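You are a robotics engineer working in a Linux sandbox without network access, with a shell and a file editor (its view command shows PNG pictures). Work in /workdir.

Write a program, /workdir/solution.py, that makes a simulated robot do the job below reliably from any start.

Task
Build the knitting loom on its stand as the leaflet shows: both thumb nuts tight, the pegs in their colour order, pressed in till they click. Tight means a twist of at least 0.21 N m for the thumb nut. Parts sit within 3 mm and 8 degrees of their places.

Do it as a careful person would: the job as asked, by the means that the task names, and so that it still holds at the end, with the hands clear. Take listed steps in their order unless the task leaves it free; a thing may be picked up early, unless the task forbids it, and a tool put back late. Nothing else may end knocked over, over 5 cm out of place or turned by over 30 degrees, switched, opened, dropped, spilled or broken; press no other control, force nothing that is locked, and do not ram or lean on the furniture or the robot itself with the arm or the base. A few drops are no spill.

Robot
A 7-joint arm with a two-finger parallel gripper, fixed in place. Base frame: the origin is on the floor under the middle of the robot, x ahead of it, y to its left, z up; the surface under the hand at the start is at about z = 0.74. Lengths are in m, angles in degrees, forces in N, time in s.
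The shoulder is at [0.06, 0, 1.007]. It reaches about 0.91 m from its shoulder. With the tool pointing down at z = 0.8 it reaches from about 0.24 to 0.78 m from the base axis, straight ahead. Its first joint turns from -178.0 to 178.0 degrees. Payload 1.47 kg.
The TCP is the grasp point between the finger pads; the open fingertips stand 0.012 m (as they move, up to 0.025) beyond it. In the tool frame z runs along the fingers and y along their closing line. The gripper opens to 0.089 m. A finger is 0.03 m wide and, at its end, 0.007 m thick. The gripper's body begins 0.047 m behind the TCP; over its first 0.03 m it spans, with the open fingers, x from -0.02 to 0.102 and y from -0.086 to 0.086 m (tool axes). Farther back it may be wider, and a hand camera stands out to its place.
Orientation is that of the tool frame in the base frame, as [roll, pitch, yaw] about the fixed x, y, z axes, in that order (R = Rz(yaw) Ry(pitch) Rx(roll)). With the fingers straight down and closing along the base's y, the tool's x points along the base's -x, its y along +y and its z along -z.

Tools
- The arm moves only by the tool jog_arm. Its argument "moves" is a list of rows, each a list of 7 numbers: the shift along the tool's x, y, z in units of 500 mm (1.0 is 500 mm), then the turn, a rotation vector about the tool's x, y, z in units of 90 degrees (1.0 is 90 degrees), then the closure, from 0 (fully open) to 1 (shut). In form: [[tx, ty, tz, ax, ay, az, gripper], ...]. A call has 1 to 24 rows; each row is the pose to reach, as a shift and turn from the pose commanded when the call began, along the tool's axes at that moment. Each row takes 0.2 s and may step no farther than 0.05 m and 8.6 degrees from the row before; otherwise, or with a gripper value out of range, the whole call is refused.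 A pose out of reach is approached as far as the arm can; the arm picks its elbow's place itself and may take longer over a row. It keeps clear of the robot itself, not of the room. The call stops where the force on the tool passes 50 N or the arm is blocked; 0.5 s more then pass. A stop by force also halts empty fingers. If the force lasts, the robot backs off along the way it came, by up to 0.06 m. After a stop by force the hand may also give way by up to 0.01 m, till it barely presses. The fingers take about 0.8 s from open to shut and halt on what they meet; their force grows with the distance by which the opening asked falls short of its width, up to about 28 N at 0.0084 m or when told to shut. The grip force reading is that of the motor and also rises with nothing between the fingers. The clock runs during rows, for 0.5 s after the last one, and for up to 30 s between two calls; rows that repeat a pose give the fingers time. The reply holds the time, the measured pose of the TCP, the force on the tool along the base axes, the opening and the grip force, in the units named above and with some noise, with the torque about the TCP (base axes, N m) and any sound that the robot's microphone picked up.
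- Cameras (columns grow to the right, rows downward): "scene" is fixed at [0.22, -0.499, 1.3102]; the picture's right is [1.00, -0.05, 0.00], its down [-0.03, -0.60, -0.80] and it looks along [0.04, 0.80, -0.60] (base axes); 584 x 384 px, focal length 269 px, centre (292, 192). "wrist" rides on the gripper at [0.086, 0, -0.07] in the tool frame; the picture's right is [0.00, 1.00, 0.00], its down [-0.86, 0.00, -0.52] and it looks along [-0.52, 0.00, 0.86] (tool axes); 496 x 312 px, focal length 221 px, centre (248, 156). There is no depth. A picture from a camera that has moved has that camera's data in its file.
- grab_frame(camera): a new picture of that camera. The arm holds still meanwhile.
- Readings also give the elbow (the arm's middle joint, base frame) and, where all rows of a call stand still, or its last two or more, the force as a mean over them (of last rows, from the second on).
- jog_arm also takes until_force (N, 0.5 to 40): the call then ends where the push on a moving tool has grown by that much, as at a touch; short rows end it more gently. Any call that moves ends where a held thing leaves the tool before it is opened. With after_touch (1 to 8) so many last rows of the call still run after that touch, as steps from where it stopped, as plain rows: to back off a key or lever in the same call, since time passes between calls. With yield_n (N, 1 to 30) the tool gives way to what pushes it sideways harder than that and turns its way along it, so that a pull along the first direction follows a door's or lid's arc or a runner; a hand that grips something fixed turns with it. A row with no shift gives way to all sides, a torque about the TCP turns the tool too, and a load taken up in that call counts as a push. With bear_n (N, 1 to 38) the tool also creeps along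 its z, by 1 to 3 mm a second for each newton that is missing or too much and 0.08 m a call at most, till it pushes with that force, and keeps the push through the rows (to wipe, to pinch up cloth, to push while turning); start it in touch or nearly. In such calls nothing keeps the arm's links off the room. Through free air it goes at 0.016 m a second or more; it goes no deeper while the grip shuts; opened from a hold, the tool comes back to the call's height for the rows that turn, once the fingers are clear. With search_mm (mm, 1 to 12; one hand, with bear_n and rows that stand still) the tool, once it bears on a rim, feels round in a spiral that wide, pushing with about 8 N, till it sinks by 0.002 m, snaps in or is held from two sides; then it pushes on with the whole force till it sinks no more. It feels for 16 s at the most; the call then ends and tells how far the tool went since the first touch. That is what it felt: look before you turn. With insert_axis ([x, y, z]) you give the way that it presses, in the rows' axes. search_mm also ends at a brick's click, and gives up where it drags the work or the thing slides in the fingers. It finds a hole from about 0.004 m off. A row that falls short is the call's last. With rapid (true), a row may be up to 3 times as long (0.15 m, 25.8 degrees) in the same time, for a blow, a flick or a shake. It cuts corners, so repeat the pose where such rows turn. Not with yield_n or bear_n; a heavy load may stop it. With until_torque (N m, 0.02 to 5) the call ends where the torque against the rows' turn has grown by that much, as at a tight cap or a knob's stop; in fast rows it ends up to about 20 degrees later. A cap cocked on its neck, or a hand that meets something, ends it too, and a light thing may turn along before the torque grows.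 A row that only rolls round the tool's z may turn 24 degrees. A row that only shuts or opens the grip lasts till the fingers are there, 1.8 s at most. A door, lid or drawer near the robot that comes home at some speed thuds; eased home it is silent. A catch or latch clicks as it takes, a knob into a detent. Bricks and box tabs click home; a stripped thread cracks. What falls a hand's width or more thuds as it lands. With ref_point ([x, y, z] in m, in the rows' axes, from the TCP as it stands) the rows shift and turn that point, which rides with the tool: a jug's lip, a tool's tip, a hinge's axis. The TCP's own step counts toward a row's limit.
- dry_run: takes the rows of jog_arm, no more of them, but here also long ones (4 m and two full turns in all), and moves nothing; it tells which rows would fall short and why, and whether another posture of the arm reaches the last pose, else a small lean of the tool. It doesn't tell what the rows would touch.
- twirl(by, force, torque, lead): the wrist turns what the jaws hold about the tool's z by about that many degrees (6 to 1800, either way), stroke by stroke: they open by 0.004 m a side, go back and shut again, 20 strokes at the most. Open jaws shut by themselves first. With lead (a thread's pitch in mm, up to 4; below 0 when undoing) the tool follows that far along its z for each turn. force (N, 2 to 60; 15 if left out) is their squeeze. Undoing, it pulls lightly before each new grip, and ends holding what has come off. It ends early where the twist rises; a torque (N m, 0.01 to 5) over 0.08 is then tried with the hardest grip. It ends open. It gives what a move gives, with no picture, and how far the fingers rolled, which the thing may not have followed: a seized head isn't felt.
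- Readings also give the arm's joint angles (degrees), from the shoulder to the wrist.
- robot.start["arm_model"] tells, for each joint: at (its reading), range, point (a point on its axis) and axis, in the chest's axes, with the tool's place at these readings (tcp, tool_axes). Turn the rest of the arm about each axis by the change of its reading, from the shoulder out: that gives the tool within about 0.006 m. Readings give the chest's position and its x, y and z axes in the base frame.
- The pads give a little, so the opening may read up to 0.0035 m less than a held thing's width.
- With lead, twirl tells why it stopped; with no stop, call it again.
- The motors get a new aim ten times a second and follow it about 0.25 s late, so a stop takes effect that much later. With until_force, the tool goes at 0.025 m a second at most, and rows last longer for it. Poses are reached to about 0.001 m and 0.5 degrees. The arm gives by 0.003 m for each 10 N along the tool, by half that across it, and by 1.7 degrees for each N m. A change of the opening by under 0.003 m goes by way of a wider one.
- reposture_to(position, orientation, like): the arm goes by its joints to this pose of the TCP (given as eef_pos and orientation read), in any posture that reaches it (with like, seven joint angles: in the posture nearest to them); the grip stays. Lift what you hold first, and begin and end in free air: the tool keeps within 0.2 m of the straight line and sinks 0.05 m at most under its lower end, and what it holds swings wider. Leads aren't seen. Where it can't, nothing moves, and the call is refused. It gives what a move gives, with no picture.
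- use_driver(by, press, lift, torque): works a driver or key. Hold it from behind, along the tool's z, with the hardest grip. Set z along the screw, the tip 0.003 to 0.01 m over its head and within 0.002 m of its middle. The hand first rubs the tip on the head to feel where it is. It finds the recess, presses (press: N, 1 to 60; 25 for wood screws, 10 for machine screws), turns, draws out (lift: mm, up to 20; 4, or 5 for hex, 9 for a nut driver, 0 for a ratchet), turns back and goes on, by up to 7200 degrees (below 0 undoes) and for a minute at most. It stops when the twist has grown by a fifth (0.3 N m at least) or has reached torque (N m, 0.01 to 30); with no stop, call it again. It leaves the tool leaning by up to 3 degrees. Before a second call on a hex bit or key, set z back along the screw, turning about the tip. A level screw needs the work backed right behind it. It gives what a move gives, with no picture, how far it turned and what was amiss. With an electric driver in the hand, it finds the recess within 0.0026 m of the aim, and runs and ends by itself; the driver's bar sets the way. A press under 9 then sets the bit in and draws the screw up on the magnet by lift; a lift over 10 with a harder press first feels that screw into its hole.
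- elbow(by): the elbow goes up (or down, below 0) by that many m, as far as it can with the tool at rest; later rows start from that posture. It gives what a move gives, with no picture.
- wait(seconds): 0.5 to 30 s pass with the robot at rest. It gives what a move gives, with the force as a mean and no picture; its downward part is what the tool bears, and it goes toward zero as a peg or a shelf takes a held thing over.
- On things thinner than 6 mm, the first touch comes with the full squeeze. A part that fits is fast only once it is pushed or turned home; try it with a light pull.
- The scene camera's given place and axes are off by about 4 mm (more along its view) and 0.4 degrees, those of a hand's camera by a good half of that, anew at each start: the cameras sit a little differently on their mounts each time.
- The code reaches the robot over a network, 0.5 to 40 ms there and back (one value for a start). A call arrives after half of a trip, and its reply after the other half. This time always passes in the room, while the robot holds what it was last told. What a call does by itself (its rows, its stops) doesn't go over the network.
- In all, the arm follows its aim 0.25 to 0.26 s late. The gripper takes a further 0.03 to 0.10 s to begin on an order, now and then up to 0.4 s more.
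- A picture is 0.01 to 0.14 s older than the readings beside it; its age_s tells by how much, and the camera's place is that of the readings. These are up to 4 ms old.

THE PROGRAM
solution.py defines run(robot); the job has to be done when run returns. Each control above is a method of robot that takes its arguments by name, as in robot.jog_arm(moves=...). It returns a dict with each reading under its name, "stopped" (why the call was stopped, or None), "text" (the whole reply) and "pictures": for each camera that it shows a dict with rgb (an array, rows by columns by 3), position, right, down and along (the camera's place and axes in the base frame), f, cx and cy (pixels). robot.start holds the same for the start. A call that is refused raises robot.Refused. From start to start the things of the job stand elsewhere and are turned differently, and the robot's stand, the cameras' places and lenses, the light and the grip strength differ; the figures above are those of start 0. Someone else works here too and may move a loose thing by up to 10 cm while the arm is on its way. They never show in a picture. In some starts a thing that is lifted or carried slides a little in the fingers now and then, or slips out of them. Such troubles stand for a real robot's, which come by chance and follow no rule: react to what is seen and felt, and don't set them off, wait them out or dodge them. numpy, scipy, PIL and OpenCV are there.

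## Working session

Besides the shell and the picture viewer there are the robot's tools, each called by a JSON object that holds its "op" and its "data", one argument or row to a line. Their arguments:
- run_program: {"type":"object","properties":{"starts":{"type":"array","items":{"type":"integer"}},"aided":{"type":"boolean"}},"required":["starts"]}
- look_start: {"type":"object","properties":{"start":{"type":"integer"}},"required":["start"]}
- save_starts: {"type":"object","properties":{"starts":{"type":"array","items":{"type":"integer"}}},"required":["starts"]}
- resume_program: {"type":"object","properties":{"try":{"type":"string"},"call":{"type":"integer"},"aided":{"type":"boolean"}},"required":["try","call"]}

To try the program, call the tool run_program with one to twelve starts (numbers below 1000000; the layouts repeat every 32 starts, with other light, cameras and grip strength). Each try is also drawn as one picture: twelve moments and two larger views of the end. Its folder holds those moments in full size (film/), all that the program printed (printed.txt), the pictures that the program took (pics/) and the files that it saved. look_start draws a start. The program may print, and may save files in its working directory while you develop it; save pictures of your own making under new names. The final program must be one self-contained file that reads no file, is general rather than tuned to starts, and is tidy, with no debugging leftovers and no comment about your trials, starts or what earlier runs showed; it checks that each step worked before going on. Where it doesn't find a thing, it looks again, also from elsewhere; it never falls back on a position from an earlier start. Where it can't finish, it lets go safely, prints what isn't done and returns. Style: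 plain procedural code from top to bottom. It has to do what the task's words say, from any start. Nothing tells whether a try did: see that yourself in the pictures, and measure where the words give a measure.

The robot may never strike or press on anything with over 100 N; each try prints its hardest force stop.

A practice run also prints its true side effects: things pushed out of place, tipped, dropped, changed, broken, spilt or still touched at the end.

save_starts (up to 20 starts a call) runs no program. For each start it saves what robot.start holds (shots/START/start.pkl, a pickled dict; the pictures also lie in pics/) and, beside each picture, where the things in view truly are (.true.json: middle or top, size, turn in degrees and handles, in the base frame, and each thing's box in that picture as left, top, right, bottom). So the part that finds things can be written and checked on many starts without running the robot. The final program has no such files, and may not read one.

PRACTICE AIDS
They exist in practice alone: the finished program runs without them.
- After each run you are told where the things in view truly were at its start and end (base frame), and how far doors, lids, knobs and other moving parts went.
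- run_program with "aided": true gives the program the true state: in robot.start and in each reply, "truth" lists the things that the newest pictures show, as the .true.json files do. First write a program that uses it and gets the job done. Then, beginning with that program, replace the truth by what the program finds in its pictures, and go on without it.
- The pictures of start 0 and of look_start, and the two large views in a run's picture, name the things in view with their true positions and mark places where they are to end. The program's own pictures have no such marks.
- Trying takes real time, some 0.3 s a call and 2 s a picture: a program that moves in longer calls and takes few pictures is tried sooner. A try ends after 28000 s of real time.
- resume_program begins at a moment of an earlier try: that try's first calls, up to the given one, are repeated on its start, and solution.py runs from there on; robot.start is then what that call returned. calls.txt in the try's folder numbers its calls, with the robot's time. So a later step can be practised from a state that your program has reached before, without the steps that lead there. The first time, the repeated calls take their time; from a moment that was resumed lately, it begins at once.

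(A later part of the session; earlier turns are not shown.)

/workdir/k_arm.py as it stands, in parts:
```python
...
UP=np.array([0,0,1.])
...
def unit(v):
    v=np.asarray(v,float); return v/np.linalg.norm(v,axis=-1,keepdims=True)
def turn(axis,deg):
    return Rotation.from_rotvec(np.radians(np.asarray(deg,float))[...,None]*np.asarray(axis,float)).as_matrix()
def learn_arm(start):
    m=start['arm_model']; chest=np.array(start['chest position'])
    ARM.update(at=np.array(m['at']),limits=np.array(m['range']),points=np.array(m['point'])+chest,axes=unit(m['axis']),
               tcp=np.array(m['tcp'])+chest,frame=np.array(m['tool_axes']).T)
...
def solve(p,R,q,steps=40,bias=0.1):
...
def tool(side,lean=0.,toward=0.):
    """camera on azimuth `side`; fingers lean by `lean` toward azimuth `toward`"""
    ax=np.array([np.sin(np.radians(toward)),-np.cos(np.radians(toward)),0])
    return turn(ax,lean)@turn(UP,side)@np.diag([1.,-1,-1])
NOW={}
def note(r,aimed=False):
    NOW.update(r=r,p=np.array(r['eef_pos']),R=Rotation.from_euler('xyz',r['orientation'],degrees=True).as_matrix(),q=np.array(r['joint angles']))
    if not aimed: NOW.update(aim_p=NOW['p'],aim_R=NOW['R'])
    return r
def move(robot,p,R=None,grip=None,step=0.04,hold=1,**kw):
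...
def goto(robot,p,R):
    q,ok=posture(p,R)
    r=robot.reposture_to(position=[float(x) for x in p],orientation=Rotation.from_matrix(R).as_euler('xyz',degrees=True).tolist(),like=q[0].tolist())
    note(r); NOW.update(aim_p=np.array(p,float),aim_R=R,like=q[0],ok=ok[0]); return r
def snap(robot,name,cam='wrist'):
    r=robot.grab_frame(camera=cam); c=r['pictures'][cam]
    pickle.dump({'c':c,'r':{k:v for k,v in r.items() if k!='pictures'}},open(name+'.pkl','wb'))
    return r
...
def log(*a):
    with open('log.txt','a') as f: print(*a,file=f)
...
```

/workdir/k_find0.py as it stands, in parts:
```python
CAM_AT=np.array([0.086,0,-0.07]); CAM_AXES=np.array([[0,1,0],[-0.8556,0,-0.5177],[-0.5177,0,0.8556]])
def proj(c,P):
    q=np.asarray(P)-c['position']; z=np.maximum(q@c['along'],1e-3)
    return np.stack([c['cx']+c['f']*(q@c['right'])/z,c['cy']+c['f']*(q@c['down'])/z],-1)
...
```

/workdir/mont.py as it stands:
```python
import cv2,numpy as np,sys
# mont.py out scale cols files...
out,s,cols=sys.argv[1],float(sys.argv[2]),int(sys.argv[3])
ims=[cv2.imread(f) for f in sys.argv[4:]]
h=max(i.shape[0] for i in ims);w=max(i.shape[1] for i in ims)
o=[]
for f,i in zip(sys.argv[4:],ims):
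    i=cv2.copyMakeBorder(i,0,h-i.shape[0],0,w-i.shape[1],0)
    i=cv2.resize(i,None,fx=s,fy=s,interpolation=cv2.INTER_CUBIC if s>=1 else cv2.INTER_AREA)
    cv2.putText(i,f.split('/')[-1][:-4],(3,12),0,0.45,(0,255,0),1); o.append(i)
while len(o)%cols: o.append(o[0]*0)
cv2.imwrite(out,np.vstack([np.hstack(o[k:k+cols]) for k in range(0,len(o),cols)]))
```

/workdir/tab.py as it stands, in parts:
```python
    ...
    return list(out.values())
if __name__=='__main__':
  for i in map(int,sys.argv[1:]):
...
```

{"op": "run_program", "data": {
  "starts": [0,10,25,27],
  "aided": true
}}

```text
start 0: the program ran to its end; ended at 27 s after 24 calls; force stops 1, the hardest at 50 N; side effects: none; picture: runs/006_start0/film.png
truly, at the start (base frame, m): loom ring middle [0.272, 0.433, 0.756], turned -85.0 degrees; wooden sleeve middle [0.336, 0.201, 0.767], turned 173.0 degrees; wooden sleeve middle [0.587, -0.051, 0.767], turned 71.0 degrees; thumb nut middle [0.387, 0.13, 0.747], turned -67.0 degrees; thumb nut middle [0.426, 0.1, 0.747], turned -153.0 degrees; pink loom peg middle [0.841, 0.2, 0.763], turned -122.0 degrees; teal loom peg middle [0.682, -0.079, 0.763], turned 102.0 degrees; yellow loom peg middle [0.625, -0.006, 0.755], turned 58.0 degrees; pink loom peg middle [0.512, 0.018, 0.763], turned 52.0 degrees; teal loom peg middle [0.755, 0.056, 0.755], turned 123.0 degrees; yellow loom peg middle [0.7, 0.205, 0.755], turned -30.0 degrees; pink loom peg middle [0.454, 0.147, 0.755], turned 139.0 degrees; teal loom peg middle [0.877, 0.113, 0.763], turned -17.0 degrees; yellow loom peg middle [0.477, 0.041, 0.763], turned 146.0 degrees; pink loom peg middle [0.566, 0.107, 0.755], turned -100.0 degrees; teal loom peg middle [0.719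, 0.261, 0.763], turned -42.0 degrees
truly, at the end (base frame, m): loom ring middle [0.272, 0.433, 0.756], turned -85.0 degrees; wooden sleeve middle [0.336, 0.201, 0.767], turned 173.0 degrees; wooden sleeve middle [0.587, -0.051, 0.767], turned 71.0 degrees; thumb nut middle [0.387, 0.13, 0.747], turned -67.0 degrees; thumb nut middle [0.426, 0.1, 0.747], turned -153.0 degrees; pink loom peg middle [0.841, 0.2, 0.763], turned -122.0 degrees; teal loom peg middle [0.682, -0.079, 0.763], turned 102.0 degrees; yellow loom peg middle [0.625, -0.006, 0.755], turned 58.0 degrees; pink loom peg middle [0.512, 0.018, 0.763], turned 52.0 degrees; teal loom peg middle [0.755, 0.056, 0.755], turned 123.0 degrees; pink loom peg middle [0.454, 0.147, 0.755], turned 139.0 degrees; teal loom peg middle [0.877, 0.113, 0.763], turned -17.0 degrees; yellow loom peg middle [0.477, 0.041, 0.763], turned 146.0 degrees; pink loom peg middle [0.566, 0.107, 0.755], turned -100.0 degrees; teal loom peg middle [0.719, 0.261, 0.763], turned -42.0 degrees; yellow loom peg middle [0.559, 0.038, 0.755], turned 0.0 degrees

start 10: the program ran to its end; ended at 27 s after 24 calls; force stops 0; side effects: loom stand is still touched; picture: runs/006_start10/film.png
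truly, at the start (base frame, m): loom ring middle [0.268, 0.629, 0.756], turned 66.0 degrees; wooden sleeve middle [0.397, 0.431, 0.776], turned -60.0 degrees; wooden sleeve middle [0.767, 0.194, 0.767], turned -94.0 degrees; thumb nut middle [0.376, 0.544, 0.756], turned 47.0 degrees; thumb nut middle [0.747, 0.424, 0.756], turned -53.0 degrees; pink loom peg middle [0.548, 0.214, 0.75], turned 131.0 degrees; teal loom peg middle [0.586, 0.245, 0.755], turned -146.0 degrees; yellow loom peg middle [0.453, 0.453, 0.755], turned -42.0 degrees; pink loom peg middle [0.74, 0.228, 0.763], turned -65.0 degrees; teal loom peg middle [0.483, 0.267, 0.763], turned -32.0 degrees; teal loom peg middle [0.623, 0.173, 0.755], turned 52.0 degrees; pink loom peg middle [0.707, 0.181, 0.763], turned 151.0 degrees; teal loom peg middle [0.653, 0.382, 0.763], turned 112.0 degrees; yellow loom peg middle [0.837, 0.397, 0.746], turned 150.0 degrees
truly, at the end (base frame, m): loom ring middle [0.268, 0.629, 0.756], turned 66.0 degrees; wooden sleeve middle [0.397, 0.431, 0.776], turned -60.0 degrees; wooden sleeve middle [0.767, 0.194, 0.767], turned -94.0 degrees; thumb nut middle [0.376, 0.544, 0.756], turned 47.0 degrees; thumb nut middle [0.747, 0.424, 0.756], turned -53.0 degrees; pink loom peg middle [0.548, 0.214, 0.75], turned 131.0 degrees; yellow loom peg middle [0.453, 0.453, 0.755], turned -42.0 degrees; yellow loom peg middle [0.862, 0.35, 0.763], turned -48.0 degrees; yellow loom peg middle [0.837, 0.397, 0.746], turned 150.0 degrees; loom leaflet middle [0.729, 0.641, 0.873], turned -42.0 degrees; loom stand middle [0.568, 0.481, 0.801], turned -46.0 degrees; loom project board middle [0.522, 0.458, 0.751], turned -45.0 degrees

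start 25: the program ran to its end; ended at 32 s after 24 calls; force stops 0; side effects: none; picture: runs/006_start25/film.png
truly, at the start (base frame, m): loom ring middle [0.605, 0.373, 0.756], turned -87.0 degrees; wooden sleeve middle [0.415, -0.025, 0.749], turned 90.0 degrees; wooden sleeve middle [0.591, -0.238, 0.749], turned 173.0 degrees; thumb nut middle [0.44, 0.229, 0.753], turned 97.0 degrees; thumb nut middle [0.473, -0.166, 0.756], turned -1.0 degrees; pink loom peg middle [0.463, 0.009, 0.755], turned -157.0 degrees; teal loom peg middle [0.716, -0.266, 0.746], turned -92.0 degrees; yellow loom peg middle [0.425, -0.165, 0.763], turned 58.0 degrees; pink loom peg middle [0.438, 0.048, 0.763], turned -13.0 degrees; teal loom peg middle [0.472, -0.105, 0.755], turned -83.0 degrees; yellow loom peg middle [0.773, -0.172, 0.763], turned -87.0 degrees; pink loom peg middle [0.557, -0.262, 0.763], turned 86.0 degrees; teal loom peg middle [0.681, -0.24, 0.763], turned -47.0 degrees; yellow loom peg middle [0.534, -0.027, 0.755], turned 180.0 degrees; teal loom peg middle [0.423, 0.124, 0.763], turned -112.0 degrees; yellow loom peg middle [0.624, -0.04, 0.763], turned -168.0 degrees
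truly, at the end (base frame, m): loom ring middle [0.605, 0.373, 0.756], turned -87.0 degrees; wooden sleeve middle [0.415, -0.025, 0.749], turned 90.0 degrees; thumb nut middle [0.44, 0.229, 0.753], turned 97.0 degrees; pink loom peg middle [0.438, 0.048, 0.763], turned -13.0 degrees; yellow loom peg middle [0.773, -0.172, 0.763], turned -87.0 degrees; pink loom peg middle [0.75, -0.002, 0.763], turned 81.0 degrees; teal loom peg middle [0.423, 0.124, 0.763], turned -112.0 degrees; loom stand middle [0.643, 0.105, 0.801], turned -90.0 degrees; loom leaflet middle [0.875, 0.096, 0.873], turned -89.0 degrees; loom project board middle [0.593, 0.105, 0.751], turned -90.0 degrees

start 27: the program ran to its end; ended at 29 s after 24 calls; force stops 1, the hardest at 50 N; side effects: none; picture: runs/006_start27/film.png
truly, at the start (base frame, m): loom ring middle [0.345, 0.51, 0.756], turned 82.0 degrees; wooden sleeve middle [0.478, 0.235, 0.776], turned 56.0 degrees; wooden sleeve middle [0.488, 0.11, 0.749], turned -46.0 degrees; thumb nut middle [0.561, 0.083, 0.756], turned -23.0 degrees; thumb nut middle [0.399, 0.217, 0.747], turned -58.0 degrees; pink loom peg middle [0.587, 0.166, 0.755], turned 43.0 degrees; teal loom peg middle [0.677, -0.029, 0.754], turned -46.0 degrees; yellow loom peg middle [0.791, 0.227, 0.755], turned 47.0 degrees; pink loom peg middle [0.48, 0.156, 0.753], turned -52.0 degrees; teal loom peg middle [0.623, -0.032, 0.746], turned -114.0 degrees; yellow loom peg middle [0.438, 0.17, 0.763], turned 133.0 degrees; yellow loom peg middle [0.543, 0.145, 0.755], turned 129.0 degrees; pink loom peg middle [0.901, 0.187, 0.746], turned -150.0 degrees; yellow loom peg middle [0.56, 0.195, 0.755], turned -116.0 degrees;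 loom stand middle [0.593, 0.317, 0.801], turned -45.0 degrees; loom project board middle [0.557, 0.281, 0.751], turned -45.0 degrees
truly, at the end (base frame, m): loom ring middle [0.345, 0.51, 0.756], turned 82.0 degrees; wooden sleeve middle [0.478, 0.235, 0.776], turned 56.0 degrees; wooden sleeve middle [0.488, 0.11, 0.749], turned -46.0 degrees; thumb nut middle [0.561, 0.083, 0.756], turned -23.0 degrees; thumb nut middle [0.399, 0.217, 0.747], turned -58.0 degrees; pink loom peg middle [0.587, 0.166, 0.755], turned 43.0 degrees; pink loom peg middle [0.48, 0.156, 0.753], turned -52.0 degrees; teal loom peg middle [0.623, -0.032, 0.746], turned -114.0 degrees; yellow loom peg middle [0.438, 0.17, 0.763], turned 133.0 degrees; yellow loom peg middle [0.56, 0.195, 0.755], turned -116.0 degrees; loom stand middle [0.594, 0.318, 0.801], turned -46.0 degrees; loom leaflet middle [0.721, 0.509, 0.873], turned -45.0 degrees; loom project board middle [0.557, 0.281, 0.751], turned -45.0 degrees; yellow page middle [0.535, 0.474, 0.431], turned -45.0 degrees; green page middle [0.433, 0.575, 0.431], turned -45.0 degrees; album project board middle [0.709, 0.433, 0.42], turned -45.0 degrees
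```

```bash
cd /workdir; for d in $(ls -d runs/*|tail -4); do grep -v "None$" $d/log.txt; done; python3 mont.py v/a.png 1 4 $(ls -d runs/*start10|tail -1)/pics/0[0-9][1-9]_wrist.png $(ls -d runs/*start10|tail -1)/pics/0[1-9]0_wrist.png
```

```text
leaf t 27.1 dp [-160.9  132.1  -45.5] dR [-38.18   6.88  31.12] q [ -2.5  39.9  41.  119.9 -14.2  -3.4 -46.6] F [-0.8, -0.1, 0.4] w 0.0888 0.0 the force on the tool passed its limit at 50 N (the readings are from after the stop); the commanded pose is now the measured one
leaf t 28.6 dp [-194.   177.2  -46.8] dR [-33.24  14.58  30.45] q [  4.5  44.5  40.4 110.5  -5.9   2.7 -44.5] F [-0.5, 0.8, 0.5] w 0.0887 0.1 the force on the tool passed its limit at 50 N (the readings are from after the stop); the commanded pose is now the measured one[ WARN:0@0.118] global loadsave.cpp:275 findDecoder imread_('runs/006_start10/pics/0[1-9]0_wrist.png'): can't open/read file: check file path/integrity
Traceback (most recent call last):
  File "/workdir/mont.py", line 5, in <module>
    h=max(i.shape[0] for i in ims);w=max(i.shape[1] for i in ims)
  File "/workdir/mont.py", line 5, in <genexpr>
    h=max(i.shape[0] for i in ims);w=max(i.shape[1] for i in ims)
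          ^^^^^^^
AttributeError: 'NoneType' object has no attribute 'shape'
```

```bash
cd /workdir; python3 mont.py v/a.png 1 4 $(ls runs/006_start10/pics/*_wrist.png | tail -12)
```

```text
(no output)
```

View /workdir/v/a.png

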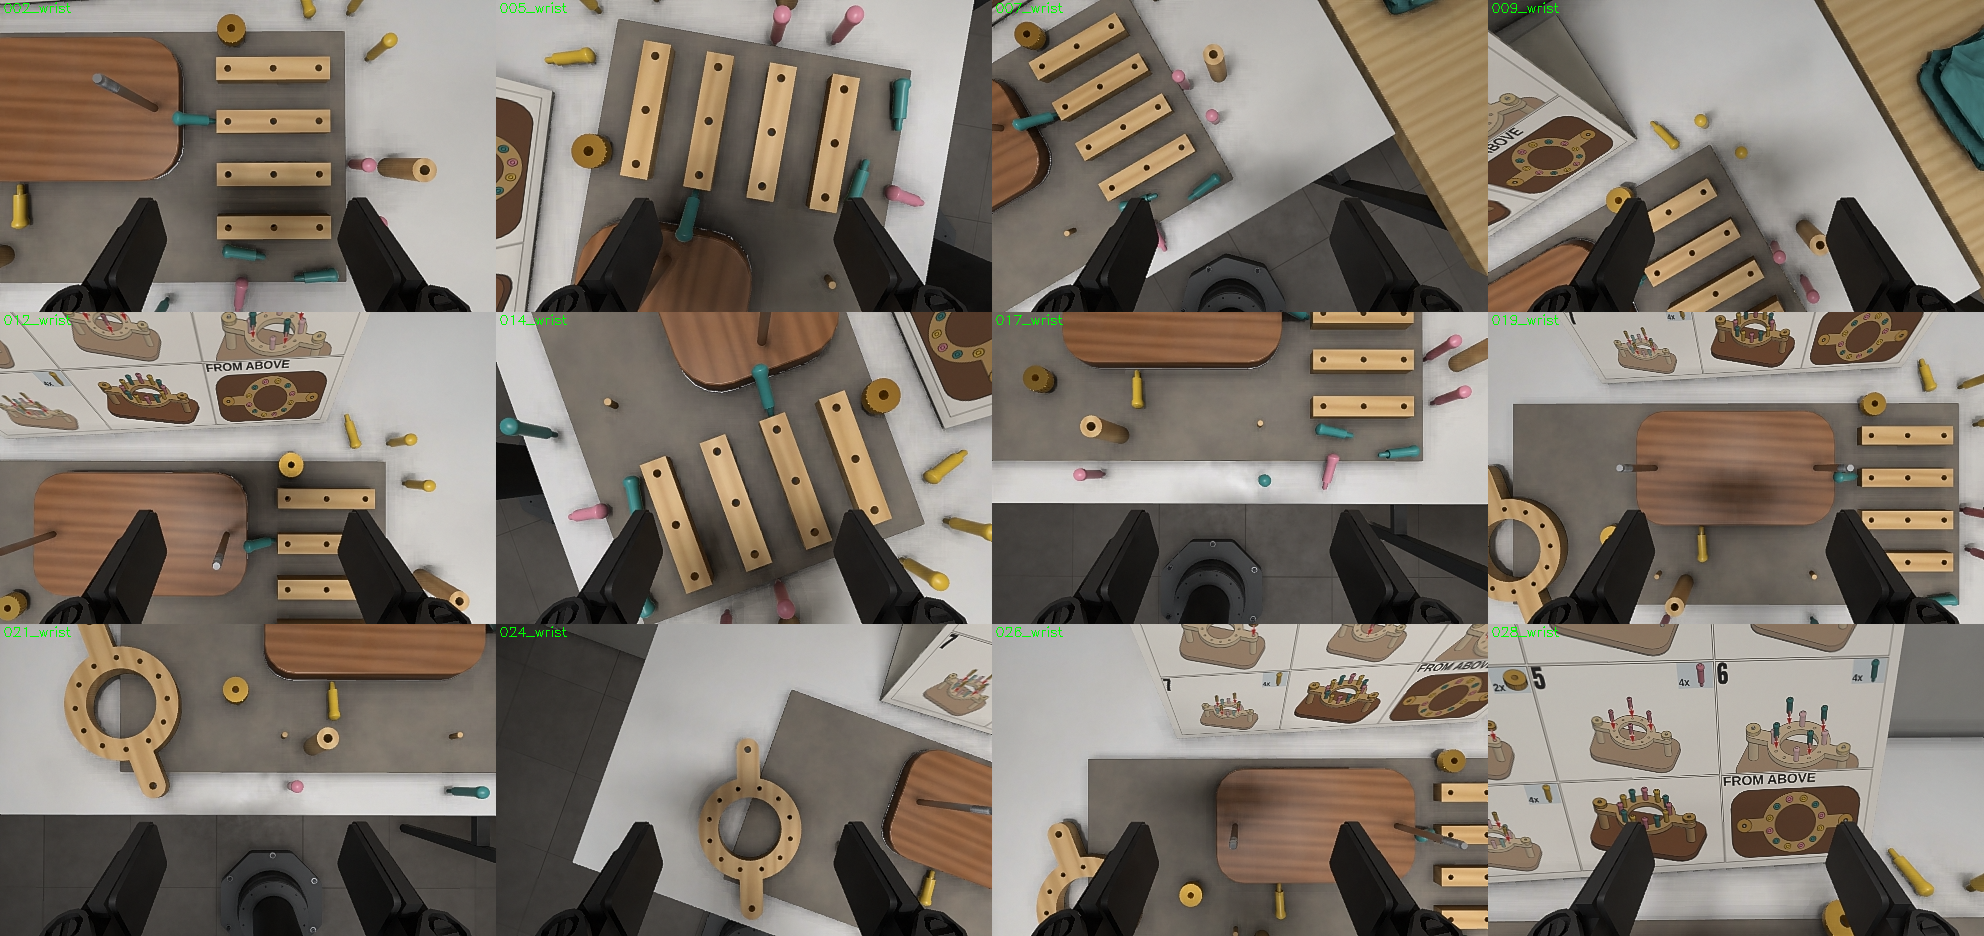

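```bash
cd /workdir; cat > k_see.py <<'E'
from scipy.optimize import least_squares
from scipy import ndimage
def cast(c,uv):
    uv=np.asarray(uv,float)
    return unit(c['along']+(uv[...,:1]-c['cx'])/c['f']*c['right']+(uv[...,1:]-c['cy'])/c['f']*c['down'])
def on_plane(c,uv,z):
    d=cast(c,uv); return c['position']+d*((z-c['position'][2])/d[...,2])[...,None]
def sample(img,uv):
    uv=np.clip(uv,-9,9999).astype(np.float32); sh=uv.shape[:-1]
    uv=uv.reshape(-1,sh[-1],2)
    return cv2.remap(img,uv[...,0],uv[...,1],cv2.INTER_LINEAR).reshape(sh+img.shape[2:])
def dark_holes(c,centre,half,radius=0.003,res=0.0005):
    g=np.arange(-half,half,res); P=np.stack(np.broadcast_arrays(centre[0]+g[None],centre[1]+g[:,None],centre[2]),-1)
    im=sample(c['rgb'].astype(np.float32),proj(c,P)); red=im[...,0]
    k=int(2.3*radius/res); r=np.hypot(*np.mgrid[-k:k+1,-k:k+1])*res
    T=np.clip((r-radius)/0.001+0.5,0,1).astype(np.float32)
    s=np.pad(cv2.matchTemplate(red,T,cv2.TM_CCOEFF_NORMED),k)
    out=[]
    for i,j in zip(*np.nonzero((s>0.7)&(s==cv2.dilate(s,np.ones((k,k)))))):
        w=red[i-k:i+k+1,j-k:j+k+1]; rim=(r>1.6*radius)&(r<2.1*radius)
        hi=np.median(w[rim]); lo=np.median(w[r<0.5*radius])
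        if lo>0.62*hi or w[rim].min()<0.65*hi: continue
        m=np.clip((0.8*hi+0.2*lo-w)/(0.5*(hi-lo)),0,1)*(r<1.7*radius)
        out.append([*(P[i-k:i+k+1,j-k:j+k+1]*m[...,None]).sum((0,1))/m.sum(),np.sqrt(m.sum()/np.pi)*res])
    return np.array(out).reshape(-1,4)
def mounted(c,x):
    A=np.array([c['right'],c['down'],c['along']]); A2=Rotation.from_rotvec(x[3:6]).as_matrix()@A
    return dict(c,position=c['position']+x[:3]@A,right=A2[0],down=A2[1],along=A2[2])
E
cat > t2.py <<'E'
exec(open('k_arm.py').read());exec(open('k_find0.py').read());exec(open('k_see.py').read())
import glob,sys
for st in (0,10,25,27):
    D=[pickle.load(open(f,'rb')) for f in sorted(glob.glob(f'runs/006_start{st}/a*.pkl'))]
    T={t['name']:t for d in D for t in d['r'].get('truth',[])}
    b=T['loom project board']; B=turn(UP,b['yaw']); o=np.array([*b['centre'][:2],0])
    obs=[];pts=[]
    for k,d in enumerate(D):
        c=d['c']
        H=np.vstack([dark_holes(c,o+B@[0.24,0,0.762],0.15),dark_holes(c,np.array([*T['loom ring']['centre'][:2],.763]),0.08)])
        for h in H:
            ds=[np.linalg.norm(p-h[:3]) for p in pts]
            if not ds or min(ds)>0.01: pts.append(h[:3]); ds.append(0)
            obs.append((k,int(np.argmin(ds)),proj(c,h[:3]),h[3]))
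    cnt=np.bincount([o_[1] for o_ in obs]); obs=[x for x in obs if cnt[x[1]]>=2]; n=len(pts)
    def res(x):
        cs=[mounted(d['c'],x) for d in D]; P=x[8:].reshape(-1,3)
        out=[]
        for k,j,uv,_ in obs:
            c=cs[k]; q=proj(c,P[j])-[c['cx'],c['cy']]; out.append(q*(1+x[6]+x[7]*(q@q)/c['f']**2)+[c['cx'],c['cy']]-uv)
        return np.concatenate(out+[(P-pts).ravel()*0.1])
    r=least_squares(res,np.r_[np.zeros(8),np.ravel(pts)],loss='soft_l1',f_scale=0.3); x=r.x
    print(st,len(obs),'rms px',np.sqrt(np.mean(r.fun[:2*len(obs)]**2)).round(3),'mm',(x[:3]*1000).round(2),'deg',np.degrees(x[3:6]).round(2),x[6:8].round(4),'rad',np.median([o_[3] for o_ in obs]))
    P=x[8:].reshape(-1,3)[cnt>=2]; L=(P-o)@B
    rk=L[(L[:,0]>0.1)]; 
    if st in(0,10):print((rk[np.lexsort((rk[:,0],rk[:,1].round(2)))]*1000).round(1).tolist())
    rg=L[L[:,0]<0]; 
    if len(rg)>11:
        rg=rg[np.linalg.norm(rg-rg.mean(0),axis=1)<0.07];print(len(rg),(np.linalg.norm(rg-rg.mean(0),axis=1)*1000).round(1),rg[:,2].mean())
    print([( n,((np.array(T[n]['centre'])-o)@B).round(3),T[n]['size'],T[n]['yaw']-b['yaw']) for n in ('loom stand','loom leaflet')])
E
python3 t2.py
```

```text
Traceback (most recent call last):
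  File "/workdir/t2.py", line 6, in <module>
    b=T['loom project board']; B=turn(UP,b['yaw']); o=np.array([*b['centre'][:2],0])
      ~^^^^^^^^^^^^^^^^^^^^^^
KeyError: 'loom project board'
```

```bash
cd /workdir; python3 -c "
import pickle
d=pickle.load(open('runs/006_start0/a03.pkl','rb'));print(d['r'].keys(), str(d['r'])[:700]); print({k:v for k,v in d['c'].items() if k!='rgb'})
import glob
for st in (0,10,25,27):
  print([len(pickle.load(open(f,'rb'))['r'].get('truth',[])) for f in sorted(glob.glob(f'runs/006_start{st}/a*.pkl'))])
"
```

```text
dict_keys(['stopped', 'text', 'taken', 'truth']) {'stopped': None, 'text': 'taken', 'taken': '', 'truth': [{'name': 'loom ring', 'centre': [0.272, 0.433, 0.756], 'size': [0.239, 0.139, 0.014], 'yaw': -85.0, 'tilt': 0, 'foot_top_z': [0.749, 0.763]}, {'name': 'wooden sleeve', 'centre': [0.336, 0.201, 0.767], 'size': [0.02, 0.02, 0.055], 'yaw': 173.0, 'tilt': 0, 'foot_top_z': [0.74, 0.795]}, {'name': 'wooden sleeve', 'centre': [0.587, -0.051, 0.767], 'size': [0.02, 0.02, 0.055], 'yaw': 71.0, 'tilt': 0, 'foot_top_z': [0.74, 0.795]}, {'name': 'thumb nut', 'centre': [0.387, 0.13, 0.747], 'size': [0.028, 0.028, 0.014], 'yaw': -67.0, 'tilt': 0, 'foot_top_z': [0.74, 0.754]}, {'name': 'thumb nut', 'centre': [0.426, 0.1, 0.747], 'size': [0.028, 0.028
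{'position': array([0.8359, 0.1015, 1.0292]), 'right': array([ 0.2634, -0.9647,  0.0029]), 'down': array([-0.9647, -0.2634,  0.    ]), 'along': array([ 7.0e-04, -2.8e-03, -1.0e+00]), 'f': 221.2, 'cx': 248.0, 'cy': 156.0, 'age_s': 0.02}
[16, 16, 16, 16, 16, 16, 16, 16, 16, 16, 16]
[16, 16, 16, 16, 14, 16, 15, 16, 11, 8, 11]
[16, 16, 16, 16, 16, 16, 14, 16, 10, 8, 13]
[16, 16, 16, 16, 16, 16, 16, 16, 15, 13, 16]
```

```bash
cd /workdir; python3 - <<'E'
s=open('t2.py').read()
s=s.replace("b=T['loom project board'];","b={0:dict(centre=[.522,.246],yaw=-45),10:dict(centre=[.522,.458],yaw=-45),25:dict(centre=[.593,.105],yaw=-90),27:dict(centre=[.557,.281],yaw=-45)}[st];").replace("for n in ('loom stand','loom leaflet')]","for n in ('loom stand','loom leaflet') if n in T]")
open('t2.py','w').write(s)
E
python3 t2.py
```

```text
0 121 rms px 0.174 mm [  1.85   0.73 -41.13] deg [ 0.13 -0.21  0.07] [-0.0042  0.0005] rad 0.0033543561585247517
[[229.9, -75.0, 805.9], [182.0, -75.0, 805.8], [277.9, -75.0, 806.0], [181.9, -19.0, 805.9], [229.9, -18.9, 805.7], [277.9, -18.8, 805.9], [181.9, 37.0, 805.7], [229.9, 37.0, 805.8], [277.9, 37.1, 805.8], [182.0, 92.8, 805.8], [229.9, 93.0, 805.6], [277.9, 93.0, 805.7], [279.3, 248.4, 721.2]]
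12 [55.1 55.1 55.1 55.1 55.  54.9 55.1 55.1 54.9 55.2 55.2 55.3] 0.8064254216264956
[]
10 122 rms px 0.129 mm [-1.59 -0.27 -9.98] deg [-0.07  0.03 -0.04] [-0.0017  0.0008] rad 0.0035813821014016867
[[180.8, -76.2, 776.7], [228.9, -76.2, 776.6], [276.9, -76.2, 776.5], [180.9, -20.1, 776.7], [228.8, -20.1, 776.6], [276.9, -20.1, 776.5], [180.7, 35.9, 776.5], [228.8, 35.9, 776.4], [276.9, 36.0, 776.3], [180.8, 92.0, 776.3], [228.8, 92.0, 776.2], [276.9, 92.1, 776.1], [184.7, 134.0, 777.4]]
12 [55.  55.  55.  54.9 54.9 54.9 54.9 55.  55.  54.8 55.1 55. ] 0.7775855989814692
[('loom stand', array([-0.001,  0.05 ,  0.801]), [0.26, 0.15, 0.105], 0.0), ('loom leaflet', array([0.017, 0.276, 0.873]), [0.42, 0.193, 0.265], 3.0)]
25 130 rms px 0.186 mm [ 0.85 -0.37 16.24] deg [ 0.15 -0.07  0.14] [-0.0006  0.0025] rad 0.003413473372347653
12 [55.1 55.1 55.1 55.1 55.  55.  55.  55.1 55.1 55.1 55.  55.2] 0.7468578836214222
[('loom stand', array([0.   , 0.05 , 0.801]), [0.26, 0.15, 0.105], 0.0), ('loom leaflet', array([0.009, 0.282, 0.873]), [0.42, 0.193, 0.265], 1.0)]
27 119 rms px 0.136 mm [-0.06 -2.64 -0.06] deg [ 0.2  -0.06  0.3 ] [-0.0043  0.0017] rad 0.0034693372435867786
12 [55.  54.9 55.1 54.9 54.9 54.9 55.  55.  54.9 55.  55.  55. ] 0.7650215808011444
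[('loom stand', array([-0.   ,  0.051,  0.801]), [0.26, 0.15, 0.105], 0.0), ('loom leaflet', array([-0.045,  0.277,  0.873]), [0.42, 0.193, 0.265], 0.0)]
```

```bash
cd /workdir; cat > t3.py <<'E'
exec(open('k_arm.py').read());exec(open('k_find0.py').read());exec(open('k_see.py').read())
import glob,sys
HOLES=np.array([[0.182+0.048*i,-0.075+0.056*j,0.762] for i in range(3) for j in range(4)])
def calib(D,x0):
    obs=[]
    for k,d in enumerate(D):
        o=np.array([x0[0],x0[1],0]);B=turn(UP,x0[2])
        for h in dark_holes(d['c'],o+B@[0.24,0,0.762],0.15):
            e=np.linalg.norm(o+HOLES@B.T-h[:3],axis=1)
            if e.min()<0.008: obs.append((k,e.argmin(),proj(d['c'],h[:3])))
    def res(x):
        P=HOLES@turn(UP,x[8]).T+[x[6],x[7],0]; cs=[mounted(d['c'],x) for d in D]
        return np.concatenate([proj(cs[k],P[j])-uv for k,j,uv in obs])
    r=least_squares(res,np.r_[np.zeros(6),x0],loss='soft_l1',f_scale=0.3); x=r.x
    print('rms',np.sqrt(np.mean(r.fun**2)),x[:3]*1000,np.degrees(x[3:6]),x[6:])
    return [mounted(d['c'],x) for d in D],np.array([x[6],x[7],0]),turn(UP,x[8])
def ortho(c,o,B,u0,u1,v0,v1,z,res):
    U,V=np.meshgrid(np.arange(u0,u1,res),np.arange(v1,v0,-res))
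    im=sample(c['rgb'],proj(c,o+np.stack([U,V,U*0+z],-1)@B.T))[...,::-1].copy()
    for u in np.arange(np.ceil(u0*100),u1*100):
        x=int(round((u/100-u0)/res)); cv2.line(im,(x,0),(x,8),(0,255,0)); 
        if u%2==0: cv2.putText(im,str(int(u*10)),(x-10,20),0,0.35,(0,255,0))
    for v in np.arange(np.ceil(v0*100),v1*100):
        y=int(round((v1-v/100)/res)); cv2.line(im,(0,y),(8,y),(0,255,0))
        if v%2==0: cv2.putText(im,str(int(v*10)),(10,y+4),0,0.35,(0,255,0))
    return im
if __name__=='__main__':
  for st,x0 in {0:(.522,.246,-45),10:(.522,.458,-45),25:(.593,.105,-90),27:(.557,.281,-45)}.items():
    D=[pickle.load(open(f,'rb')) for f in sorted(glob.glob(f'runs/006_start{st}/a*.pkl'))]
    C,o,B=calib(D,x0)
    if st==10:
        a=ortho(C[0],o,B,0.05,0.35,-0.15,0.15,0.762,0.0005); b=ortho(C[7],o,B,-0.15,0.15,-0.15,0.15,0.769,0.0005); c=ortho(C[9],o,B,-0.45,-0.15,-0.2,0.1,0.763,0.0005)
        cv2.imwrite('v/a.png',np.hstack([x[:600,:600] for x in (a,b,c)]))
        # triangulate rod tops / pins by hand-picked pixels
        def tri(*obs):
            A=np.zeros((3,3));bb=np.zeros(3)
            for k,uv in obs:
                d=cast(C[k],uv);M=np.eye(3)-np.outer(d,d);A+=M;bb+=M@C[k]['position']
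            return ((np.linalg.solve(A,bb)-o)@B*1000).round(1)
        print('rodtop R',tri((0,(97,78)),(7,(1850-1488,467-312)),(4,(216,566-312))))
        print('rodfoot R',tri((0,(154,107)),(7,(1815-1488,467-312)),(4,(224,534-312))))
        print('pin R',tri((1,(832-496,285)),(6,(1260-992,423-312)),(5,(607-496,402-312))))
        print('pin L',tri((7,(1657-1488,576-312)),(8,(285,735-624))))
E
python3 t3.py
```

```text
rms 0.21663932484940043 [1.68738395 0.70560614 1.65426767] [ 0.14510805 -0.21741886  0.04346729] [  0.52185478   0.24595541 -44.98813994]
rms 0.15006601570808623 [-1.67774447 -0.21251177  4.25433514] [-0.07329823  0.01648505 -0.05131829] [  0.5202688    0.45794628 -44.97103635]
rodtop R [107.   50.2 853.8]
rodfoot R [105.6  50.8 766.9]
pin R [106.9 -95.4 760.6]
pin L [-102.6  -95.4  759.2]
rms 0.19472626308035496 [ 1.06102151 -0.35603098  0.80962304] [ 0.15508964 -0.02010291  0.17071822] [  0.59236508   0.10841211 -89.92750214]
rms 0.16896017666060542 [-0.04752384 -2.59954384  1.02804485] [ 0.19272896 -0.05901054  0.3141514 ] [  0.55520313   0.28164508 -44.95433887]
```

View /workdir/v/a.png

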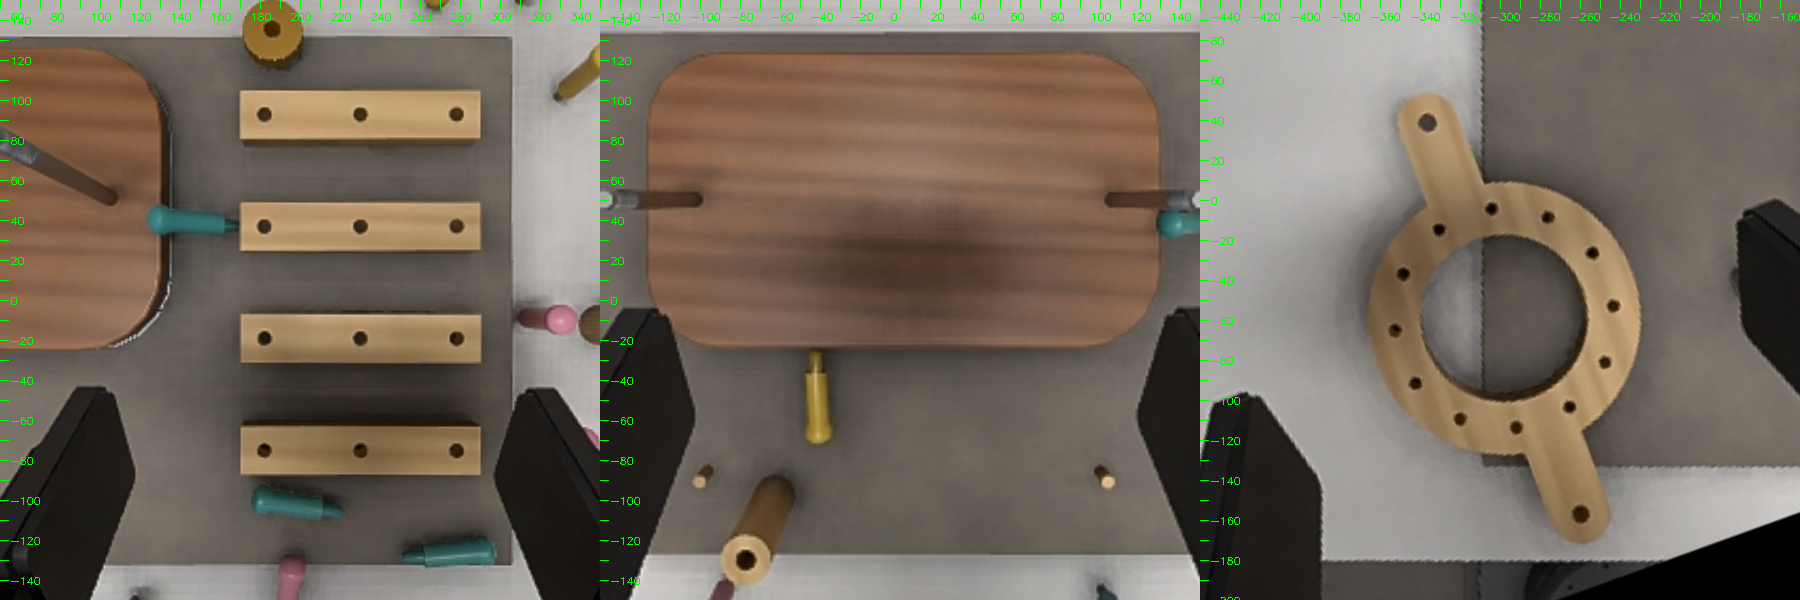

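```bash
cd /workdir
cat > t4.py <<'E'
exec(open('t3.py').read().split("if __name__")[0])
D=[pickle.load(open(f,'rb')) for f in sorted(glob.glob(f'runs/006_start25/a*.pkl'))]
c=D[9]['c']; c=dict(c,position=CAM_AT,right=CAM_AXES[0],down=CAM_AXES[1],along=CAM_AXES[2])
c=mounted(c,np.r_[0.00106,-.00036,.0,np.radians([.155,-.02,.17])])
c['rgb']=(255*(c['rgb']/255.)**0.45).astype(np.uint8)
B=np.array([[0,1,0],[0,0,1],[1,0,0.]]).T
a=ortho(c,np.zeros(3),B,-0.09,0.09,-0.06,0.03,0.015,0.00012)
cv2.imwrite('v/a.png',a)
E
python3 t4.py
```

```text
(no output)
```

View /workdir/v/a.png

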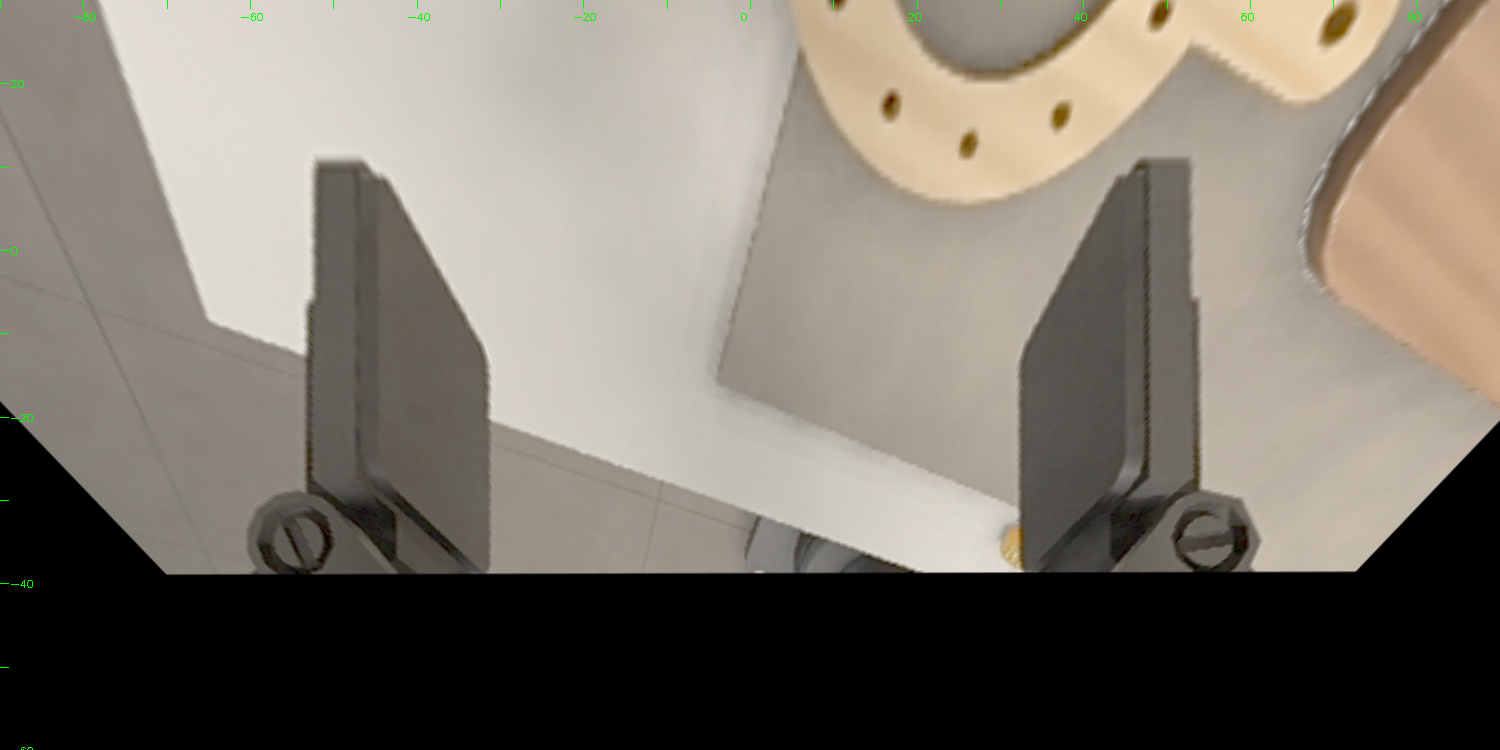

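```bash
cd /workdir
cat k_arm.py - > solution.py <<'E'
def run(robot):
    learn_arm(robot.start); note(robot.start); NOW['grip']=0.
    for p,R in [([0.5,0.25,0.97],tool(90)),([0.5,0.2,0.95],tool(45,45,45))]:
        p=np.array(p); goto(robot,p,R)
        def e(): return ((NOW['p']-p)*1000).round(1).tolist()
        log('goto',e())
        for ax in (1,2):
            o=[]
            for k in (1,2,3,4,5,4,3,2,1,0,-1,-2):
                move(robot,p+np.eye(3)[ax]*k*0.0004,hold=0); o.append((round(k*.4,1),e()))
            log(ax,o)
        for d in ([0,0,-0.05],[0.03,0.02,0.05]):
            p=p+d; move(robot,p); o=[e()]
            for k in range(5):
                move(robot,NOW['aim_p']+(p-NOW['p'])*0.8,hold=0); o.append(e())
            log('servo',o)
        a=NOW['aim_p']; o=[]
        for k in range(1,5):
            move(robot,a-[0,0,0.01*k],until_force=5,hold=0); o.append(e())
        log('slow',o)
        p=p+[0,0,-0.041]
        for k in range(2):
            r=note(robot.reposture_to(position=p.tolist(),orientation=Rotation.from_matrix(R).as_euler('xyz',degrees=True).tolist(),like=NOW['q'].tolist())); log('rep',e(),r['time_s']); p=p+[0,0.001,0]
E
```

```text
(no output)
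```

{"op": "run_program", "data": {
  "starts": [10]
}}

```text
start 10: the program ran to its end; ended at 69 s after 86 calls; force stops 0; side effects: none; picture: runs/007_start10/film.png
truly, at the start (base frame, m): loom ring middle [0.268, 0.629, 0.756], turned 66.0 degrees; wooden sleeve middle [0.397, 0.431, 0.776], turned -60.0 degrees; wooden sleeve middle [0.767, 0.194, 0.767], turned -94.0 degrees; thumb nut middle [0.376, 0.544, 0.756], turned 47.0 degrees; thumb nut middle [0.747, 0.424, 0.756], turned -53.0 degrees; pink loom peg middle [0.548, 0.214, 0.75], turned 131.0 degrees; teal loom peg middle [0.586, 0.245, 0.755], turned -146.0 degrees; yellow loom peg middle [0.453, 0.453, 0.755], turned -42.0 degrees; pink loom peg middle [0.74, 0.228, 0.763], turned -65.0 degrees; teal loom peg middle [0.483, 0.267, 0.763], turned -32.0 degrees; teal loom peg middle [0.623, 0.173, 0.755], turned 52.0 degrees; pink loom peg middle [0.707, 0.181, 0.763], turned 151.0 degrees; teal loom peg middle [0.653, 0.382, 0.763], turned 112.0 degrees; yellow loom peg middle [0.837, 0.397, 0.746], turned 150.0 degrees
truly, at the end (base frame, m): loom ring middle [0.268, 0.629, 0.756], turned 66.0 degrees; wooden sleeve middle [0.397, 0.431, 0.776], turned -60.0 degrees; wooden sleeve middle [0.767, 0.194, 0.767], turned -94.0 degrees; thumb nut middle [0.376, 0.544, 0.756], turned 47.0 degrees; thumb nut middle [0.747, 0.424, 0.756], turned -53.0 degrees; pink loom peg middle [0.548, 0.214, 0.75], turned 131.0 degrees; teal loom peg middle [0.586, 0.245, 0.755], turned -146.0 degrees; yellow loom peg middle [0.453, 0.453, 0.755], turned -42.0 degrees; pink loom peg middle [0.74, 0.228, 0.763], turned -65.0 degrees; teal loom peg middle [0.483, 0.267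, 0.763], turned -32.0 degrees; pink loom peg middle [0.344, 0.414, 0.763], turned 58.0 degrees; teal loom peg middle [0.623, 0.173, 0.755], turned 52.0 degrees; yellow loom peg middle [0.839, 0.298, 0.763], turned -13.0 degrees; pink loom peg middle [0.707, 0.181, 0.763], turned 151.0 degrees; teal loom peg middle [0.653, 0.382, 0.763], turned 112.0 degrees; yellow loom peg middle [0.837, 0.397, 0.746], turned 150.0 degrees
```

```bash
cd /workdir; cat $(ls -d runs/*|tail -1)/log.txt | sed 's/, /,/g'
```

```text
goto [0.0,-0.2,-0.4]
1 [(0.4,[-0.2,-0.3,-0.1]),(0.8,[0.6,0.1,-0.3]),(1.2,[0.2,1.4,0.1]),(1.6,[0.3,1.3,0.0]),(2.0,[0.3,1.3,0.1]),(1.6,[0.3,1.3,0.1]),(1.2,[0.3,1.3,0.1]),(0.8,[0.3,1.3,0.1]),(0.4,[0.7,0.0,-0.2]),(0.0,[0.6,0.1,-0.1]),(-0.4,[0.2,-1.4,-0.2]),(-0.8,[0.1,-1.2,-0.4])]
2 [(0.4,[-0.4,0.0,0.7]),(0.8,[-0.2,-0.1,0.7]),(1.2,[0.7,0.0,1.7]),(1.6,[-0.8,0.9,1.9]),(2.0,[-0.5,-0.2,1.6]),(1.6,[-0.5,-0.1,1.7]),(1.2,[-0.5,-0.1,1.6]),(0.8,[-0.5,-0.3,0.7]),(0.4,[-0.2,0.2,-0.7]),(0.0,[-0.2,0.2,-0.6]),(-0.4,[-0.2,0.2,-0.6]),(-0.8,[-0.2,0.2,-0.6])]
servo [[-0.9,-0.3,-0.3],[0.3,0.2,-0.2],[0.3,0.2,-0.2],[0.6,-1.0,0.9],[-0.7,1.0,-0.6],[0.4,0.1,0.7]]
servo [[0.7,-0.1,-0.1],[0.6,-0.4,-0.3],[-0.7,0.3,-0.2],[-0.7,0.1,1.0],[0.8,-0.4,-0.3],[0.7,-0.3,-0.2]]
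slow [[-0.4,0.3,-10.0],[-0.4,0.4,-19.9],[0.0,-0.6,-30.2],[-0.9,-0.1,-40.6]]
rep [-0.2,0.2,-0.4] 33.9
rep [0.5,0.3,-0.2] 34.6
goto [-0.3,-0.5,0.4]
1 [(0.4,[0.2,0.3,0.0]),(0.8,[0.2,0.3,0.0]),(1.2,[0.0,1.2,0.0]),(1.6,[0.0,1.1,-0.1]),(2.0,[-0.5,2.2,0.0]),(1.6,[-0.5,2.1,-0.1]),(1.2,[-0.5,2.1,0.0]),(0.8,[-0.3,1.1,0.0]),(0.4,[-0.3,1.2,0.0]),(0.0,[0.2,0.0,-0.2]),(-0.4,[-0.7,-0.3,-0.2]),(-0.8,[-0.3,-1.1,0.1])]
2 [(0.4,[0.1,0.2,0.1]),(0.8,[0.1,0.0,1.2]),(1.2,[0.2,0.0,2.1]),(1.6,[0.1,0.0,2.0]),(2.0,[0.1,0.0,2.9]),(1.6,[0.2,0.1,1.9]),(1.2,[0.0,0.0,1.0]),(0.8,[0.1,0.0,1.0]),(0.4,[0.0,0.0,1.0]),(0.0,[0.2,0.0,0.0]),(-0.4,[0.2,0.0,0.0]),(-0.8,[0.1,0.1,-0.9])]
servo [[-0.6,-0.7,-0.3],[0.3,-0.4,-0.5],[-0.3,0.7,-0.3],[1.2,1.1,0.9],[0.4,-0.3,-0.5],[-1.1,0.5,-0.3]]
servo [[-0.3,0.4,-0.6],[-0.1,-0.5,-0.5],[-0.1,0.2,-0.2],[-0.1,0.3,-0.3],[0.2,-0.6,0.5],[0.2,-0.5,0.6]]
slow [[0.9,-0.2,-10.3],[1.7,-0.3,-19.6],[1.5,-0.3,-29.4],[0.7,0.8,-38.6]]
rep [-0.3,0.5,0.5] 68.3
rep [-0.3,-0.6,0.5] 69.1
```

```bash
cd /workdir
cat > k_t.py <<'E'
def tipz(w): return 0.012+np.sqrt(0.055**2-(0.035465-(0.0888-w)/2)**2)-0.042039
def G(w): return 1-w/0.0888
def settle(robot,p,tol=0.0006,n=4,w=(1,1,.5)):
    for k in range(n):
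        e=p-NOW['p']
        if np.linalg.norm(e*w)<tol: break
        move(robot,NOW['aim_p']+0.6*e,hold=0)
def st(tag):
    r=NOW['r']; extra=[l for l in r['text'].split('\n') if l.split(':')[0] not in('time_s','eef_pos','orientation','ft_force','moment','gripper_width','grip_force','joint angles','elbow','chest position','chest axes') and 'joints allow' not in l]
    log(tag,r['time_s'],NOW['p'],'F',r['ft_force'],'M',r['moment'],'w',r['gripper_width'],r['grip_force'],extra)
def grab(robot,pt,R,wopen,w):
    p=np.array(pt)-R[:,2]*tipz(w)
    goto(robot,np.array([p[0],p[1],0.93]),R); move(robot,p+[0,0,0.05],grip=G(wopen)); move(robot,p+[0,0,0.01]); settle(robot,p+[0,0,0.01]); move(robot,p); settle(robot,p); st('at')
    move(robot,NOW['aim_p'],grip=1.0,hold=2); st('shut'); got=NOW['p'].copy()
    move(robot,np.array([p[0],p[1],0.94])); st('lift'); return got
def lower(robot,p,dz,f,**kw):
    goto(robot,np.array([p[0],p[1],0.95]),kw.pop('R',NOW['aim_R'])); move(robot,p); settle(robot,p); st('over')
    move(robot,NOW['aim_p']-[0,0,dz],step=0.01,until_force=f,hold=0); st('down')
def release(robot,w):
    move(robot,NOW['aim_p'],grip=G(w),hold=1); st('open'); move(robot,np.r_[NOW['aim_p'][:2],0.95])
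O=np.array([0.5219+0.03536,0.2460+0.03536,0]); U=np.array([.70711,-.70711,0]); V=np.array([.70711,.70711,0])
E
cat k_arm.py k_t.py - > solution.py <<'E'
def run(robot):
    learn_arm(robot.start); note(robot.start); NOW['grip']=0.
    for k,(c,s) in enumerate([([0.336,0.201,0.74],-1),([0.587,-0.051,0.74],1)]):
        c=np.array(c); R=tool(-45 if k==0 else -20)
        got=grab(robot,c+[0,0,0.028],R,0.04,0.02); snap(robot,f's{k}')
        lower(robot,O+s*0.105*U+[0,0,0.858]+got-c,0.095,10); snap(robot,f's{k}b')
        release(robot,0.04)
    c=np.array([0.272,0.433,0.749]); a=turn(UP,-85)[:,1]
    got=grab(robot,c-a*0.055+[0,0,0.001],tool(-85),0.05,0.027); snap(robot,'r')
    lower(robot,O+[0,0,0.858]+turn(UP,40)@(got-c),0.04,10,R=tool(-45)); snap(robot,'rb')
    release(robot,0.045); snap(robot,'rc'); snap(robot,'rs','scene')
E
```

```text
(no output)
```

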